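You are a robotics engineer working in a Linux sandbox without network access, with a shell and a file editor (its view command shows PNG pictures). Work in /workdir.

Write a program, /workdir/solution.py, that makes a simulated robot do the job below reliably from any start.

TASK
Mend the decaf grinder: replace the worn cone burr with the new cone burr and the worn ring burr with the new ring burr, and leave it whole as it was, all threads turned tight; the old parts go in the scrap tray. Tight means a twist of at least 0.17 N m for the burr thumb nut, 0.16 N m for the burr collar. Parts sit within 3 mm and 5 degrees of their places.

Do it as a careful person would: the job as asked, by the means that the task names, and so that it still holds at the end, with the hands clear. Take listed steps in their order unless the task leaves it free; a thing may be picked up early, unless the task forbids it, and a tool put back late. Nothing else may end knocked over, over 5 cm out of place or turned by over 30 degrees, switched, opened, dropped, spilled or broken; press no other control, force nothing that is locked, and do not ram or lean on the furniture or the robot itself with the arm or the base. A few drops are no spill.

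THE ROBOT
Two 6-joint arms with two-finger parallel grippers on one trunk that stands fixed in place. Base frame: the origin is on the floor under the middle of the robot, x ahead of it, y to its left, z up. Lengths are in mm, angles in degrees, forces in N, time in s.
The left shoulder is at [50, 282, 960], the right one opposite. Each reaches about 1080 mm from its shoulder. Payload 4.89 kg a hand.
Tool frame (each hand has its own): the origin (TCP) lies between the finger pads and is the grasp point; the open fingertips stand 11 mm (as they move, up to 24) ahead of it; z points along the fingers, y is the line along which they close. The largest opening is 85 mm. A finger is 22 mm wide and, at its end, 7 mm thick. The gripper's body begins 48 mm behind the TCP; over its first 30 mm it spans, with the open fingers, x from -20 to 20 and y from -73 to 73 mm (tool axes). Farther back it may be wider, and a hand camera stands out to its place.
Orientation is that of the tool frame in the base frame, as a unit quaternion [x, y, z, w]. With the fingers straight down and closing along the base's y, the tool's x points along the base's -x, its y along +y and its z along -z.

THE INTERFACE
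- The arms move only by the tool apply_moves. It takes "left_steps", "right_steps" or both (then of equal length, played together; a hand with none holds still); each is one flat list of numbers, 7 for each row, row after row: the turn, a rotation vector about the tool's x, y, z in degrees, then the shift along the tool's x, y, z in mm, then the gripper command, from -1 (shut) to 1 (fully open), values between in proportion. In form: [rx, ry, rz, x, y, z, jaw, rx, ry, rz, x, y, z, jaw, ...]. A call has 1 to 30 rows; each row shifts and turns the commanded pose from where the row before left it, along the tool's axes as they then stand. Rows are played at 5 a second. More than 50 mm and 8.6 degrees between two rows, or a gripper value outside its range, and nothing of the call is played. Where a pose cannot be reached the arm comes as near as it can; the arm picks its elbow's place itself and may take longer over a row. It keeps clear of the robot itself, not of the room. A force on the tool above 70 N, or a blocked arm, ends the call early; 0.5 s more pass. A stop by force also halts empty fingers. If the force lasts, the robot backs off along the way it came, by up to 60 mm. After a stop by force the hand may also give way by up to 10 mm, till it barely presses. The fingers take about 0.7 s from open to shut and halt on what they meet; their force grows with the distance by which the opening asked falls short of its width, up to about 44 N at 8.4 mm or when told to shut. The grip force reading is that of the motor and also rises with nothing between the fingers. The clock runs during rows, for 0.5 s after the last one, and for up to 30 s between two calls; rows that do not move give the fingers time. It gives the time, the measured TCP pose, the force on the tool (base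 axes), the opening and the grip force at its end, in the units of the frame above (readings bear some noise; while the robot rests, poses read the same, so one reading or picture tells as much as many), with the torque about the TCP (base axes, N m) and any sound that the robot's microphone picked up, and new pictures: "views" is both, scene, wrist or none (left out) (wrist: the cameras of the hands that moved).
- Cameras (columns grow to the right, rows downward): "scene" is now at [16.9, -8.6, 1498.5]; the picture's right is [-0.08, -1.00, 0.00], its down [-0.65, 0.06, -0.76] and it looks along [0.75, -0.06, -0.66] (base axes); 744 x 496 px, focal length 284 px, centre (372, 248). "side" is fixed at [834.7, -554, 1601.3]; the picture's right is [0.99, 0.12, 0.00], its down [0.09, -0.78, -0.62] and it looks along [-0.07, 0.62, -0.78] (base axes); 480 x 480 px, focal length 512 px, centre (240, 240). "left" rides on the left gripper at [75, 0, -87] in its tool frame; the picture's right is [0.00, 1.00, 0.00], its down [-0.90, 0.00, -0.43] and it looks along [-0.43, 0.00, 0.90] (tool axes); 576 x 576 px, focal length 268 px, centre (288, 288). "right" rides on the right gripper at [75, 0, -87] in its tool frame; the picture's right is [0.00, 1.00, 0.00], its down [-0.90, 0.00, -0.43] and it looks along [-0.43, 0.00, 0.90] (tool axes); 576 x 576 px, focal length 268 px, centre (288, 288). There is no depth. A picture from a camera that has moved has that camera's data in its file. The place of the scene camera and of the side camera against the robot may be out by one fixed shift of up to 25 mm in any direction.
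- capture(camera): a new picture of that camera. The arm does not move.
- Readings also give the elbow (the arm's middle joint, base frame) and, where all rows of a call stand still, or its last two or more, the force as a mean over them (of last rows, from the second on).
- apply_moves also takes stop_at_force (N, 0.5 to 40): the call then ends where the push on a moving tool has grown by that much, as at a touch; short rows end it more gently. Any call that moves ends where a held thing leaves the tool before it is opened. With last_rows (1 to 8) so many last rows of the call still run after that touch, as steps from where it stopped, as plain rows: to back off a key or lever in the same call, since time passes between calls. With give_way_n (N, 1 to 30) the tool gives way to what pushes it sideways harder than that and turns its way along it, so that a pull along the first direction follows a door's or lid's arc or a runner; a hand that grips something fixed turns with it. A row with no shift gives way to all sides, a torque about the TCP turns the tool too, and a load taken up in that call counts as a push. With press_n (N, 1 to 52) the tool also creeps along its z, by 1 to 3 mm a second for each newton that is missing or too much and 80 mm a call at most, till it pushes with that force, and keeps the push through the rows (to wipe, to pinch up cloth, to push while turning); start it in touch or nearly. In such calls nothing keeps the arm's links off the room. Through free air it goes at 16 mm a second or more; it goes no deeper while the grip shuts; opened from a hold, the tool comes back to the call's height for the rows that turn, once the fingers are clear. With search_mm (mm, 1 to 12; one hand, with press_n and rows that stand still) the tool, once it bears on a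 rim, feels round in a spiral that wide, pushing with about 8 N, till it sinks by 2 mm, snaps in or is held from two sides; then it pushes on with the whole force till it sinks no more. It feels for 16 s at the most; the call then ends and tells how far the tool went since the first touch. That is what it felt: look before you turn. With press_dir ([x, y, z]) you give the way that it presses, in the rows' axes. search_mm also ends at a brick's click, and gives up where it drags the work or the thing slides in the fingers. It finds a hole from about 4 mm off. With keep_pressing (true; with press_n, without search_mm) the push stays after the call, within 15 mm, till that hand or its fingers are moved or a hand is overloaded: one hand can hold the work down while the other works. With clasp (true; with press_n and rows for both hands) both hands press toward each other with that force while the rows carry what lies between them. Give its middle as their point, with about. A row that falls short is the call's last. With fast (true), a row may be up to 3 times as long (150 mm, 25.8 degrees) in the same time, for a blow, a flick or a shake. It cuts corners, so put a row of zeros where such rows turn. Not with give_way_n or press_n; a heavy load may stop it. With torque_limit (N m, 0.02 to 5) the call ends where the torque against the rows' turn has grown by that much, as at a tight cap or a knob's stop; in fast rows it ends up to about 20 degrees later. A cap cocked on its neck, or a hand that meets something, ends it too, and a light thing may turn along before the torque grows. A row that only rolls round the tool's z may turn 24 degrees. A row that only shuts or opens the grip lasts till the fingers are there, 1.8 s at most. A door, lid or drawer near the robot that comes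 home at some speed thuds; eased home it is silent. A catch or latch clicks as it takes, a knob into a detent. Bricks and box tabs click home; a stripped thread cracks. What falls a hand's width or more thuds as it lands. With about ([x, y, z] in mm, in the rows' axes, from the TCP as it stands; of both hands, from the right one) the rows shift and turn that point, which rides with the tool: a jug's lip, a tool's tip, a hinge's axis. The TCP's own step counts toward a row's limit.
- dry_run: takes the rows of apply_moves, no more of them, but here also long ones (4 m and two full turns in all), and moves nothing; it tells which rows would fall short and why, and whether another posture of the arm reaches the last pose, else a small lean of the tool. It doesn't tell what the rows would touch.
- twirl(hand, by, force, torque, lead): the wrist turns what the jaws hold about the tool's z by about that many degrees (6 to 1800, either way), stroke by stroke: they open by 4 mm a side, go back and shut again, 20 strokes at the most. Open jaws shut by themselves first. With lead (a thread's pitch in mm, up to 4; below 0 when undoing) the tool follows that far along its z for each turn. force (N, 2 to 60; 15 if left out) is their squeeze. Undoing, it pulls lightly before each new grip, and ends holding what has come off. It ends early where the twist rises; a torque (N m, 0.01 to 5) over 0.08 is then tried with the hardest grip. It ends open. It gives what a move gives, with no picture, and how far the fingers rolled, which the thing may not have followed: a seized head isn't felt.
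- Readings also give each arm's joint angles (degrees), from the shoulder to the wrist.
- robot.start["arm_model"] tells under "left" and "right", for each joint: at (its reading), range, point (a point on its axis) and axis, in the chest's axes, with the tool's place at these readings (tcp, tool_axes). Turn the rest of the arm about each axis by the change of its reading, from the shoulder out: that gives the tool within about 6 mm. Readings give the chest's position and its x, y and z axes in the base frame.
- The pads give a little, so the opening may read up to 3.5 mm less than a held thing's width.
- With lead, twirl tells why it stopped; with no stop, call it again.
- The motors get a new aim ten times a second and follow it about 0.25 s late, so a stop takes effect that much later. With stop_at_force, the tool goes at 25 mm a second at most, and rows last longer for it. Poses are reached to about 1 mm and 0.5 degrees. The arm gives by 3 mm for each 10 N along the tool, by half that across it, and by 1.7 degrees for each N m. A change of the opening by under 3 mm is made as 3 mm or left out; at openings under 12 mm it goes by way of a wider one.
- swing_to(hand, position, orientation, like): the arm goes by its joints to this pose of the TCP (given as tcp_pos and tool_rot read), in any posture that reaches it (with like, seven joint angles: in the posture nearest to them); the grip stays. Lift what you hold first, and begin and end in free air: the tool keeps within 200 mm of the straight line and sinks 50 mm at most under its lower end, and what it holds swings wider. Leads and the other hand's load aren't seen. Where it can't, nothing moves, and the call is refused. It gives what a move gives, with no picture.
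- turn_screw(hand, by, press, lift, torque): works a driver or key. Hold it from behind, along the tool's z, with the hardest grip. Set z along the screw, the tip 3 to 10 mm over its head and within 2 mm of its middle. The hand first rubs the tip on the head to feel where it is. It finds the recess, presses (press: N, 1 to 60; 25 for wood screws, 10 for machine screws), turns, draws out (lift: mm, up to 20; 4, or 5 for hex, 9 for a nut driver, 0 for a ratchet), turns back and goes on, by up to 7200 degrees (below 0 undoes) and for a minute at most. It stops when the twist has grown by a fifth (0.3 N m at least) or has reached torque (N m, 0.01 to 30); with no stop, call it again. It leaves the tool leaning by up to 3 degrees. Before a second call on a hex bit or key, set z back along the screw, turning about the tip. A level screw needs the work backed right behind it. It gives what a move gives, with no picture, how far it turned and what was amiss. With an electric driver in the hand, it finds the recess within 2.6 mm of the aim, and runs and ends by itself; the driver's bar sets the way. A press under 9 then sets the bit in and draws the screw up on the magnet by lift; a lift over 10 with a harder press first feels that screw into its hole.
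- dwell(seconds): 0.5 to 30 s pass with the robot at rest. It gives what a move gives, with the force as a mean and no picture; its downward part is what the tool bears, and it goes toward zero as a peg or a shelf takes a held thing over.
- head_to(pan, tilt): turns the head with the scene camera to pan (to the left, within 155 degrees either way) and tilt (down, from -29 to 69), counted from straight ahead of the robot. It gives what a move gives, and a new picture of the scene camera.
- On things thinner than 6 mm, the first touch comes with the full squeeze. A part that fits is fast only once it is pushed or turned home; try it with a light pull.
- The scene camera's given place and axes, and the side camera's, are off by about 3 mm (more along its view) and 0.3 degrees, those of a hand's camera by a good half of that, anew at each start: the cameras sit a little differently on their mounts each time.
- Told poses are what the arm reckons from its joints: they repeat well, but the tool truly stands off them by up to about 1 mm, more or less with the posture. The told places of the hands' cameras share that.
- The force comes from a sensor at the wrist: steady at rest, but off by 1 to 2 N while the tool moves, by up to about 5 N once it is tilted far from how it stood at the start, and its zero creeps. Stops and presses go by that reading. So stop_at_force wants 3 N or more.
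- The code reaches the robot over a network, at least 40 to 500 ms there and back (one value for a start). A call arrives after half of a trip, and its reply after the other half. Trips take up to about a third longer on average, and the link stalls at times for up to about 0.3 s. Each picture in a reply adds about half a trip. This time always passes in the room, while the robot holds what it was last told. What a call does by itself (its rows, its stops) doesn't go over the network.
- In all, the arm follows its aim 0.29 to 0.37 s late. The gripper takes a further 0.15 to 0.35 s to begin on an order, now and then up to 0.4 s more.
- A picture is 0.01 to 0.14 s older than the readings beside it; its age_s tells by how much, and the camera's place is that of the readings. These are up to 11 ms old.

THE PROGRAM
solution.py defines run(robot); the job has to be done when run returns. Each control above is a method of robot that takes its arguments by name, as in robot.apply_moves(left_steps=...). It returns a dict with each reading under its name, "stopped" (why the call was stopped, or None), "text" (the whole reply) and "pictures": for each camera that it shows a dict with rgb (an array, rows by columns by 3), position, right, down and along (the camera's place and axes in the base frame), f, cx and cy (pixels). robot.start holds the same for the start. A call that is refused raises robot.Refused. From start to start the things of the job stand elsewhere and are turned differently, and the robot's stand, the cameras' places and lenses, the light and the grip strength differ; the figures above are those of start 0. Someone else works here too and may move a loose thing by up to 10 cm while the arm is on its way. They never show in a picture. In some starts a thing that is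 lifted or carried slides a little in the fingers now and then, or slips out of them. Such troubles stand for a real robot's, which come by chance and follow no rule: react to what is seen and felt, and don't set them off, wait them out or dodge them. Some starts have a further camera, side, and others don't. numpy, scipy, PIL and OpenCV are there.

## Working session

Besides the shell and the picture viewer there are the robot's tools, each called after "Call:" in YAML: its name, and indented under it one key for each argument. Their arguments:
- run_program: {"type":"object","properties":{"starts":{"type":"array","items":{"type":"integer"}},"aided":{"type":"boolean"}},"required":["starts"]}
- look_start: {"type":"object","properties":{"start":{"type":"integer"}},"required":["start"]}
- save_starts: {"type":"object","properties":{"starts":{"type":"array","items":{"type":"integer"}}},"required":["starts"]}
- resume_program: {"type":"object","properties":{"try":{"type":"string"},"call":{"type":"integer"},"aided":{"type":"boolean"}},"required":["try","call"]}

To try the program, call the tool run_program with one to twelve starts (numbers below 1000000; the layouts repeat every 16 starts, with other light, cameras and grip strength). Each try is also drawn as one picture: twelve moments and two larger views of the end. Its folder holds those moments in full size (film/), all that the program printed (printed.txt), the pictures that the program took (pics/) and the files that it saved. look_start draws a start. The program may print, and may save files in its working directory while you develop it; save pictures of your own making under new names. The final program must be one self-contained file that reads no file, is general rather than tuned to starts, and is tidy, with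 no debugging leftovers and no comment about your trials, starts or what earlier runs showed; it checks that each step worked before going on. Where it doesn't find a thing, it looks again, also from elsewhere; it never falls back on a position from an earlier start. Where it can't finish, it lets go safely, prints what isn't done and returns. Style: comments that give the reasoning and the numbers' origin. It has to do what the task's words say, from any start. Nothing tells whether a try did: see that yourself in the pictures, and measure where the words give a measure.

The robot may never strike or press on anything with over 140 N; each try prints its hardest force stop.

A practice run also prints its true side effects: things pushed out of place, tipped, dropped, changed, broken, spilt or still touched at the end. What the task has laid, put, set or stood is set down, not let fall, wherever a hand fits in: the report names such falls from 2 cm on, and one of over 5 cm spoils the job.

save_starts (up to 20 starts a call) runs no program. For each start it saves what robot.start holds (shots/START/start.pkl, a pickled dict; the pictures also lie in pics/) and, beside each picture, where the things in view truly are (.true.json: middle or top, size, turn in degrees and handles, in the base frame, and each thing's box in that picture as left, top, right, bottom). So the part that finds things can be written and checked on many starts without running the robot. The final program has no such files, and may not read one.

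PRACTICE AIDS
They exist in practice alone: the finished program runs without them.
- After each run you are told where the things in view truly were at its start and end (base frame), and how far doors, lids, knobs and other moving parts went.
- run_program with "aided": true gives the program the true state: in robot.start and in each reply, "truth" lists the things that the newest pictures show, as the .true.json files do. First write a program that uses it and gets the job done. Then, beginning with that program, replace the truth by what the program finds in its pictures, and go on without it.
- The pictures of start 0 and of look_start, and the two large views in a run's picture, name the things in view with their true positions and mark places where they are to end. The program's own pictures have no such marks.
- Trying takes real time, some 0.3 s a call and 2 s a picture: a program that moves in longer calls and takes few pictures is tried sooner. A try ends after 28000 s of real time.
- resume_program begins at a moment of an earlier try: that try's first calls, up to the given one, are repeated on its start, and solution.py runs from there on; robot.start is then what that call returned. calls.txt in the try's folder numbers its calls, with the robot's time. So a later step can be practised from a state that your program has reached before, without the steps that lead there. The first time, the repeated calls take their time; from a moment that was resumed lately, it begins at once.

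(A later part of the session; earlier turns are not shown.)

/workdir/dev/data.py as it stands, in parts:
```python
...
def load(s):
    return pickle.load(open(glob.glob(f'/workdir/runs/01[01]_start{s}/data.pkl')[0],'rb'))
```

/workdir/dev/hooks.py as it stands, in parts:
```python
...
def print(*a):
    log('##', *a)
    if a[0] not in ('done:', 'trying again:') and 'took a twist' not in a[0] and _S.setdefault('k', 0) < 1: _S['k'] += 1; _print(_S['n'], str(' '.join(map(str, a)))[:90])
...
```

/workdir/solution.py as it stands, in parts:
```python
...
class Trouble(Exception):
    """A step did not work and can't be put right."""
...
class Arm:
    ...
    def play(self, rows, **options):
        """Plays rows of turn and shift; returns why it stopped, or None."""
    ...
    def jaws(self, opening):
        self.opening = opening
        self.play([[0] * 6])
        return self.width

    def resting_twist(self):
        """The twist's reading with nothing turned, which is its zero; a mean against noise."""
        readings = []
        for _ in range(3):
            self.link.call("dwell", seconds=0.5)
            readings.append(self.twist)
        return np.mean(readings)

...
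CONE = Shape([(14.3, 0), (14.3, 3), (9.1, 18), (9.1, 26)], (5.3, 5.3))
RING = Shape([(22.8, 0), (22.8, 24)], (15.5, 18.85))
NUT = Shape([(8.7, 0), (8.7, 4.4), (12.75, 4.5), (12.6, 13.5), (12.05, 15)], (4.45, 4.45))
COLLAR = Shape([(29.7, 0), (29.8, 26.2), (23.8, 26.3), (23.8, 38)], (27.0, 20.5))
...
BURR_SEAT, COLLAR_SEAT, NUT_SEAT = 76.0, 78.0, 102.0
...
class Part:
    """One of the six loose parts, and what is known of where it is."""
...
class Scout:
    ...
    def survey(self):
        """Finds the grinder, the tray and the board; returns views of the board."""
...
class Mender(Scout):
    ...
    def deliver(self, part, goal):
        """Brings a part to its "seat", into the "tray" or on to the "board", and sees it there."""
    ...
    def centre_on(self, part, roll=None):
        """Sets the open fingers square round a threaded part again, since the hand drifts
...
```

View /tmp/s108.png

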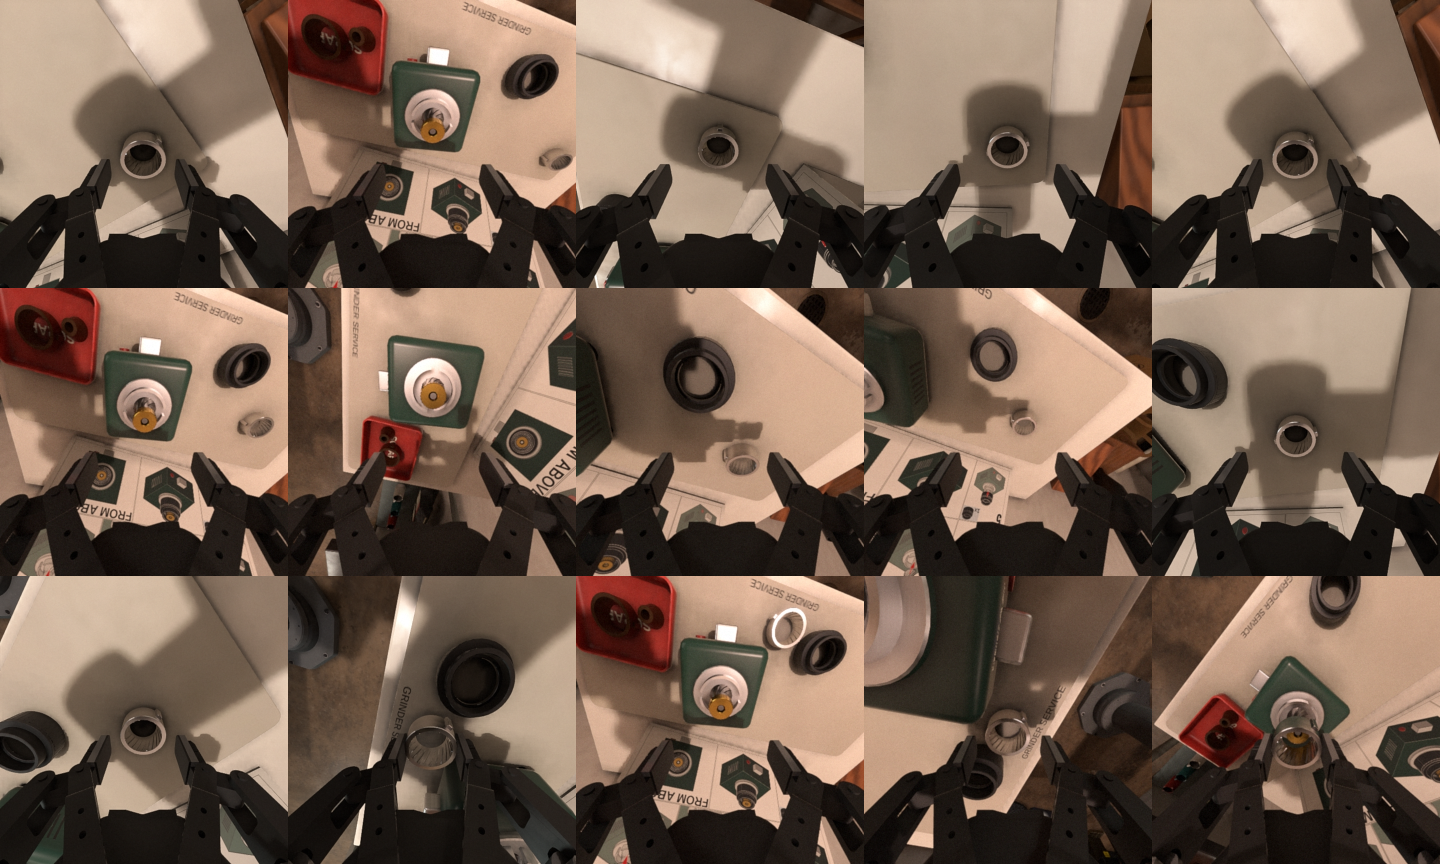

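```bash
cd /workdir && python - <<'E'
import json,numpy as np
for n in ("277_left","285_left","467_left","504_left","548_left","556_left","577_right"):
    j=json.load(open(f"runs/031_start108/pics/{n}.json"))
    r,d,a=(np.array(j[k]) for k in("right","down","along"))
    # tool axes from camera axes
    z=-0.43*d+0.90*a; x=-0.90*d-0.43*a
    z/=np.linalg.norm(z); x/=np.linalg.norm(x)
    tcp=np.array(j["position"])-75*x+87*z
    print(n,tcp.round(1),"z",z.round(2),"lean",np.degrees(np.arccos(-z[2])).round(1),"y",r.round(2))
E
ls runs/031_start108/film
```

```text
277_left [912.  323.2 815.2] z [-0.01 -0.53 -0.85] lean 32.0 y [-0.17  0.84 -0.52]
285_left [769.3 153.4 828.9] z [ 0. -0. -1.] lean 0.3 y [ 0.2   0.98 -0.  ]
467_left [923.2 232.6 824. ] z [ 0. -0. -1.] lean 0.1 y [0.63 0.78 0.  ]
504_left [923.3 232.4 824.7] z [ 0.  0. -1.] lean 0.2 y [0.61 0.79 0.  ]
548_left [881.9 165.8 823.9] z [-0.    0.01 -1.  ] lean 0.4 y [0.72 0.69 0.  ]
556_left [784.5   9.2 817.9] z [-0.  0. -1.] lean 0.0 y [ 0.95  0.32 -0.  ]
577_right [784.    8.9 824.5] z [ 0.  0. -1.] lean 0.3 y [-0.94 -0.35 -0.  ]
00_0s.png
01_22s.png
02_68s.png
03_93s.png
04_150s.png
05_335s.png
06_415s.png
07_723s.png
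08_891s.png
09_1153s.png
10_1585s.png
11_1693s.png
```

```bash
cd /workdir
cat > dev/breakaway.py <<'E'


def run(robot):
    collar = Part("collar", COLLAR, COLLAR_SEAT, 60.0, (10, 13, 16, 19), pitch=2.0, lead_in=6.0)
    nut = Part("nut", NUT, NUT_SEAT, 25.2, (3, 4.5, 6, 7.5, 9), pitch=1.25, lead_in=7.5)
    ring = Part("ring", RING, BURR_SEAT, 45.8, (9, 12, 14, 16))
    cone = Part("cone", CONE, BURR_SEAT, 18.6, (18,))
    for part in (collar, ring, nut, cone):
        part.fitted, part.engaged = True, part.pitch > 0

    class Probe(Mender):
        def unscrew(self, part):
            arm = self.worker
            zero = arm.resting_twist()
            arm.jaws(0)
            seen = []
            for i in range(22):
                arm.play([[0, 0, -1.5, 0, 0, 0]])
                seen.append(round(float(arm.twist - zero), 2))
            print(part.name, "undoing twist per 1.5 deg:", seen)
            if part is nut:
                raise Trouble("measured")
            self.centre_on(part)
            super().unscrew(part)

    m = Probe(robot, [collar, ring, nut, cone])
    try:
        m.survey()
        for part in (collar, ring, nut):
            m.deliver(part, "board")
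    except Trouble as why:
        print(why)
E
cat backup/solution_031.py dev/breakaway.py > solution.py; python - <<'E'
import re
s=open('/workdir/solution.py').read()
print(s.count('def run('))
E
tail -1 runs/031_start109/calls.txt; cat dev/x5.py | head -30
```

```text
2
538 1394.7 s apply_moves
# resume by the robot's time; stop after the resumed step
import glob as _glob
_init = Scout.__init__
def _init2(self, robot, parts):
    global _RESUME
    _init(self, robot, parts)
_run0 = run
def run(robot):
    global _RESUME
    f = [f for f in _glob.glob('/workdir/dev/resume_*.pkl') if abs(int(f.split('_')[-1][:-4]) - robot.start['time']) < 1.1]
    _RESUME = f[0]; Scout.survey = lambda s: None
    _search = Scout.search
    Scout.search = lambda s, *a: _search(s, *a) if _S.get('resumed') else None
    _p = globals()['print']
    def p(*a):
        _p(*a)
        if a[0] == 'done:' and _S.get('resumed'): raise Trouble('enough')
    globals()['print'] = p
    _run0(robot)
```

```bash
cd /workdir && grep -n "arm_model" dev/hooks.py dev/*.py | head -5
```

```text
(no output)
```

Call:
resume_program:
  try: "031_start109"
  call: 538

```text
start 109: the program ran to its end; ended at 1775 s after 179 calls; force stops 0; side effects: burr nut is still touched; picture: runs/032_start109/film.png
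truly, at the start (base frame, mm): grinder motor unit middle [829.0, 56.0, 829.0], turned -96.0 degrees; new cone burr middle [945.0, 82.0, 785.0], turned -55.0 degrees; new ring burr middle [808.0, 276.0, 784.0], turned 75.0 degrees; burr thumb nut middle [838.0, 55.0, 881.0], turned -96.0 degrees; burr collar middle [838.0, 55.0, 869.0], turned -96.0 degrees; worn cone burr middle [838.0, 55.0, 861.0], turned -96.0 degrees; worn ring burr middle [838.0, 55.0, 860.0], turned -96.0 degrees; burr scrap top [806.0, -194.0, 776.0], turned -89.0 degrees; scrap tray middle [806.0, -194.0, 784.0], turned -89.0 degrees
truly, at the end (base frame, mm): grinder motor unit middle [829.0, 56.0, 829.0], turned -96.0 degrees; new cone burr middle [838.0, 56.0, 861.0], turned -59.0 degrees; new ring burr middle [764.0, 235.0, 784.0], turned 132.0 degrees; burr thumb nut middle [838.0, 55.0, 882.0], turned -62.0 degrees; burr collar middle [868.0, 196.0, 791.0], turned -68.0 degrees; worn cone burr middle [805.0, -229.0, 789.0], turned 137.0 degrees; worn ring burr middle [805.0, -185.0, 788.0], turned -81.0 degrees; burr scrap top [806.0, -194.0, 776.0], turned -89.0 degrees; grinder service board middle [839.0, 11.0, 766.0], turned -89.0 degrees; burr change leaflet middle [1062.0, -78.0, 903.0], turned -90.0 degrees; scrap tray middle [806.0, -194.0, 784.0], turned -89.0 degrees
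collar undoing twist per 1.5 deg: [-0.29, -0.27, -0.26, -0.24, -0.22, -0.21, -0.2, -0.17, -0.16, -0.14, -0.12, -0.1, -0.09, -0.01, -0.05, -0.04, -0.04, -0.05, -0.05, -0.05, -0.04, -0.05]
nut undoing twist per 1.5 deg: [-0.29, -0.21, -0.19, -0.13, -0.12, -0.09, -0.03, -0.08, -0.06, -0.03, -0.05, -0.04, -0.03, -0.03, -0.02, -0.04, -0.03, -0.03, -0.03, -0.03, -0.03, -0.03]
measured
```

```bash
cd /workdir && cp backup/solution_031.py solution.py && cmp solution.py runs/031_start109/solution.py && echo restored && grep -c "def run(" solution.py
```

```text
restored
1
```

Call:
run_program:
  starts: [114,115,116,117]

```text
start 114: the program ran to its end; ended at 1489 s after 559 calls; force stops 0; side effects: none; picture: runs/033_start114/film.png
truly, at the start (base frame, mm): grinder motor unit middle [790.0, 18.0, 829.0], turned -97.0 degrees; new cone burr middle [917.0, 194.0, 785.0], turned -120.0 degrees; new ring burr middle [825.0, 231.0, 784.0], turned 172.0 degrees; burr thumb nut middle [799.0, 17.0, 881.0], turned -97.0 degrees; burr collar middle [799.0, 17.0, 869.0], turned -97.0 degrees; worn cone burr middle [799.0, 17.0, 861.0], turned -97.0 degrees; worn ring burr middle [799.0, 17.0, 860.0], turned -97.0 degrees; burr scrap top [792.0, -151.0, 776.0], turned -92.0 degrees; scrap tray middle [792.0, -151.0, 784.0], turned -92.0 degrees
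truly, at the end (base frame, mm): grinder motor unit middle [790.0, 17.0, 829.0], turned -97.0 degrees; new cone burr middle [799.0, 16.0, 861.0], turned -127.0 degrees; new ring burr middle [799.0, 16.0, 860.0], turned 82.0 degrees; burr thumb nut middle [799.0, 16.0, 881.0], turned -110.0 degrees; burr collar middle [799.0, 16.0, 869.0], turned -100.0 degrees; worn cone burr middle [796.0, -112.0, 789.0], turned -170.0 degrees; worn ring burr middle [782.0, -155.0, 788.0], turned -67.0 degrees; burr scrap top [792.0, -151.0, 776.0], turned -92.0 degrees; scrap tray middle [792.0, -151.0, 784.0], turned -92.0 degrees
done: find the grinder and the new burrs
done: take the collar off
done: take the worn ring burr out
done: take the nut off
done: take the worn cone burr out
trying again: the new cone burr slipped out of the fingers
done: fit the new cone burr
the nut took a twist of 0.34 N m and is 0.3 mm from its seat
done: screw the nut tight
done: fit the new ring burr
the collar took a twist of 0.28 N m and is 0.1 mm from its seat
done: screw the collar tight
done: have the worn ring burr in the tray
done: have the worn cone burr in the tray

start 115: the program ran to its end; ended at 1545 s after 524 calls; force stops 0; side effects: none; picture: runs/033_start115/film.png
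truly, at the start (base frame, mm): grinder motor unit middle [856.0, -184.0, 829.0], turned -54.0 degrees; new cone burr middle [822.0, 73.0, 785.0], turned -71.0 degrees; new ring burr middle [882.0, 125.0, 784.0], turned 107.0 degrees; burr thumb nut middle [864.0, -179.0, 881.0], turned -54.0 degrees; burr collar middle [864.0, -179.0, 869.0], turned -54.0 degrees; worn cone burr middle [864.0, -179.0, 861.0], turned -54.0 degrees; worn ring burr middle [864.0, -179.0, 860.0], turned -54.0 degrees; burr scrap top [804.0, -348.0, 776.0], turned -90.0 degrees; scrap tray middle [804.0, -348.0, 784.0], turned -90.0 degrees
truly, at the end (base frame, mm): grinder motor unit middle [856.0, -184.0, 829.0], turned -54.0 degrees; new cone burr middle [864.0, -179.0, 861.0], turned -80.0 degrees; new ring burr middle [863.0, -178.0, 860.0], turned 125.0 degrees; burr thumb nut middle [864.0, -179.0, 881.0], turned -51.0 degrees; burr collar middle [864.0, -179.0, 869.0], turned -44.0 degrees; worn cone burr middle [804.0, -313.0, 789.0], turned -144.0 degrees; worn ring burr middle [804.0, -357.0, 788.0], turned -85.0 degrees; burr scrap top [804.0, -348.0, 776.0], turned -90.0 degrees; scrap tray middle [804.0, -348.0, 784.0], turned -90.0 degrees
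done: find the grinder and the new burrs
done: take the collar off
done: take the worn ring burr out
done: take the nut off
done: take the worn cone burr out
done: fit the new cone burr
the nut took a twist of 0.27 N m and is 0.6 mm from its seat
done: screw the nut tight
done: fit the new ring burr
the collar took a twist of 0.27 N m and is 0.2 mm from its seat
done: screw the collar tight
done: have the worn ring burr in the tray
done: have the worn cone burr in the tray

start 116: the program ran to its end; ended at 1534 s after 504 calls; force stops 0; side effects: none; picture: runs/033_start116/film.png
truly, at the start (base frame, mm): grinder motor unit middle [796.0, -40.0, 829.0], turned -72.0 degrees; new cone burr middle [738.0, 86.0, 785.0], turned -70.0 degrees; new ring burr middle [790.0, 207.0, 784.0], turned 50.0 degrees; burr thumb nut middle [804.0, -37.0, 881.0], turned -72.0 degrees; burr collar middle [804.0, -37.0, 869.0], turned -72.0 degrees; worn cone burr middle [804.0, -37.0, 861.0], turned -72.0 degrees; worn ring burr middle [804.0, -37.0, 860.0], turned -72.0 degrees; burr scrap top [798.0, -204.0, 776.0], turned -90.0 degrees; scrap tray middle [798.0, -204.0, 784.0], turned -90.0 degrees; grinder service board middle [835.0, 1.0, 766.0], turned -90.0 degrees
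truly, at the end (base frame, mm): grinder motor unit middle [795.0, -40.0, 829.0], turned -72.0 degrees; new cone burr middle [803.0, -37.0, 861.0], turned -85.0 degrees; new ring burr middle [804.0, -37.0, 860.0], turned 107.0 degrees; burr thumb nut middle [804.0, -37.0, 881.0], turned -100.0 degrees; burr collar middle [804.0, -37.0, 869.0], turned -66.0 degrees; worn cone burr middle [796.0, -162.0, 789.0], turned 3.0 degrees; worn ring burr middle [797.0, -211.0, 788.0], turned 3.0 degrees; burr scrap top [798.0, -203.0, 776.0], turned -90.0 degrees; scrap tray middle [798.0, -203.0, 784.0], turned -90.0 degrees
done: find the grinder and the new burrs
done: take the collar off
done: take the worn ring burr out
done: take the nut off
done: take the worn cone burr out
done: fit the new cone burr
the nut took a twist of 0.36 N m and is 0.2 mm from its seat
done: screw the nut tight
done: fit the new ring burr
the collar took a twist of 0.27 N m and is 0.1 mm from its seat
done: screw the collar tight
done: have the worn ring burr in the tray
done: have the worn cone burr in the tray

start 117: the program ran to its end; ended at 1395 s after 575 calls; force stops 0; side effects: none; picture: runs/033_start117/film.png
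truly, at the start (base frame, mm): grinder motor unit middle [765.0, 76.0, 829.0], turned -83.0 degrees; new cone burr middle [740.0, -28.0, 785.0], turned -114.0 degrees; new ring burr middle [881.0, 264.0, 784.0], turned 113.0 degrees; burr thumb nut middle [773.0, 78.0, 881.0], turned -83.0 degrees; burr collar middle [773.0, 78.0, 869.0], turned -83.0 degrees; burr scrap top [745.0, -159.0, 776.0], turned -90.0 degrees; scrap tray middle [745.0, -159.0, 784.0], turned -90.0 degrees
truly, at the end (base frame, mm): grinder motor unit middle [765.0, 77.0, 829.0], turned -83.0 degrees; new cone burr middle [774.0, 78.0, 861.0], turned -57.0 degrees; new ring burr middle [774.0, 78.0, 860.0], turned 94.0 degrees; burr thumb nut middle [774.0, 78.0, 881.0], turned -92.0 degrees; burr collar middle [774.0, 78.0, 869.0], turned -74.0 degrees; worn cone burr middle [746.0, -193.0, 789.0], turned -159.0 degrees; worn ring burr middle [745.0, -149.0, 788.0], turned -83.0 degrees; burr scrap top [745.0, -159.0, 776.0], turned -90.0 degrees; scrap tray middle [745.0, -159.0, 784.0], turned -90.0 degrees
done: find the grinder and the new burrs
done: take the collar off
done: take the worn ring burr out
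done: take the nut off
done: take the worn cone burr out
trying again: the new cone burr slipped out of the fingers
done: fit the new cone burr
the nut took a twist of 0.29 N m and is 0.2 mm from its seat
done: screw the nut tight
done: fit the new ring burr
the collar took a twist of 0.28 N m and is 0.1 mm from its seat
done: screw the collar tight
done: have the worn ring burr in the tray
done: have the worn cone burr in the tray
```

```bash
cd /workdir && cmp solution.py runs/033_start117/solution.py && echo "final = tried version"; grep -nE "open\(|pickle|truth|start [0-9]|runs/" solution.py | head
```

```text
final = tried version
```

View /workdir/runs/033_start117/film.png

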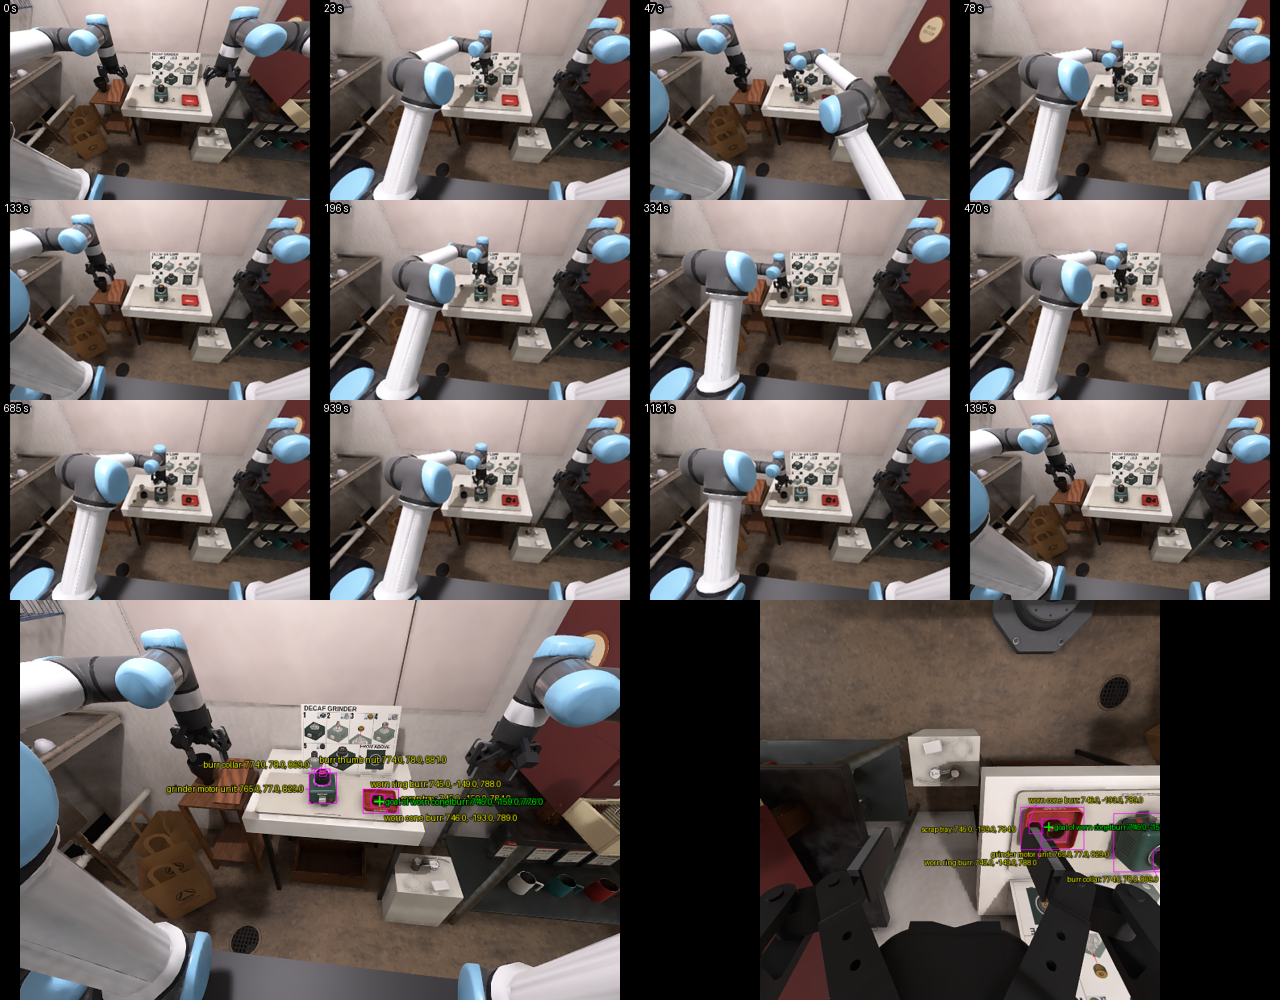

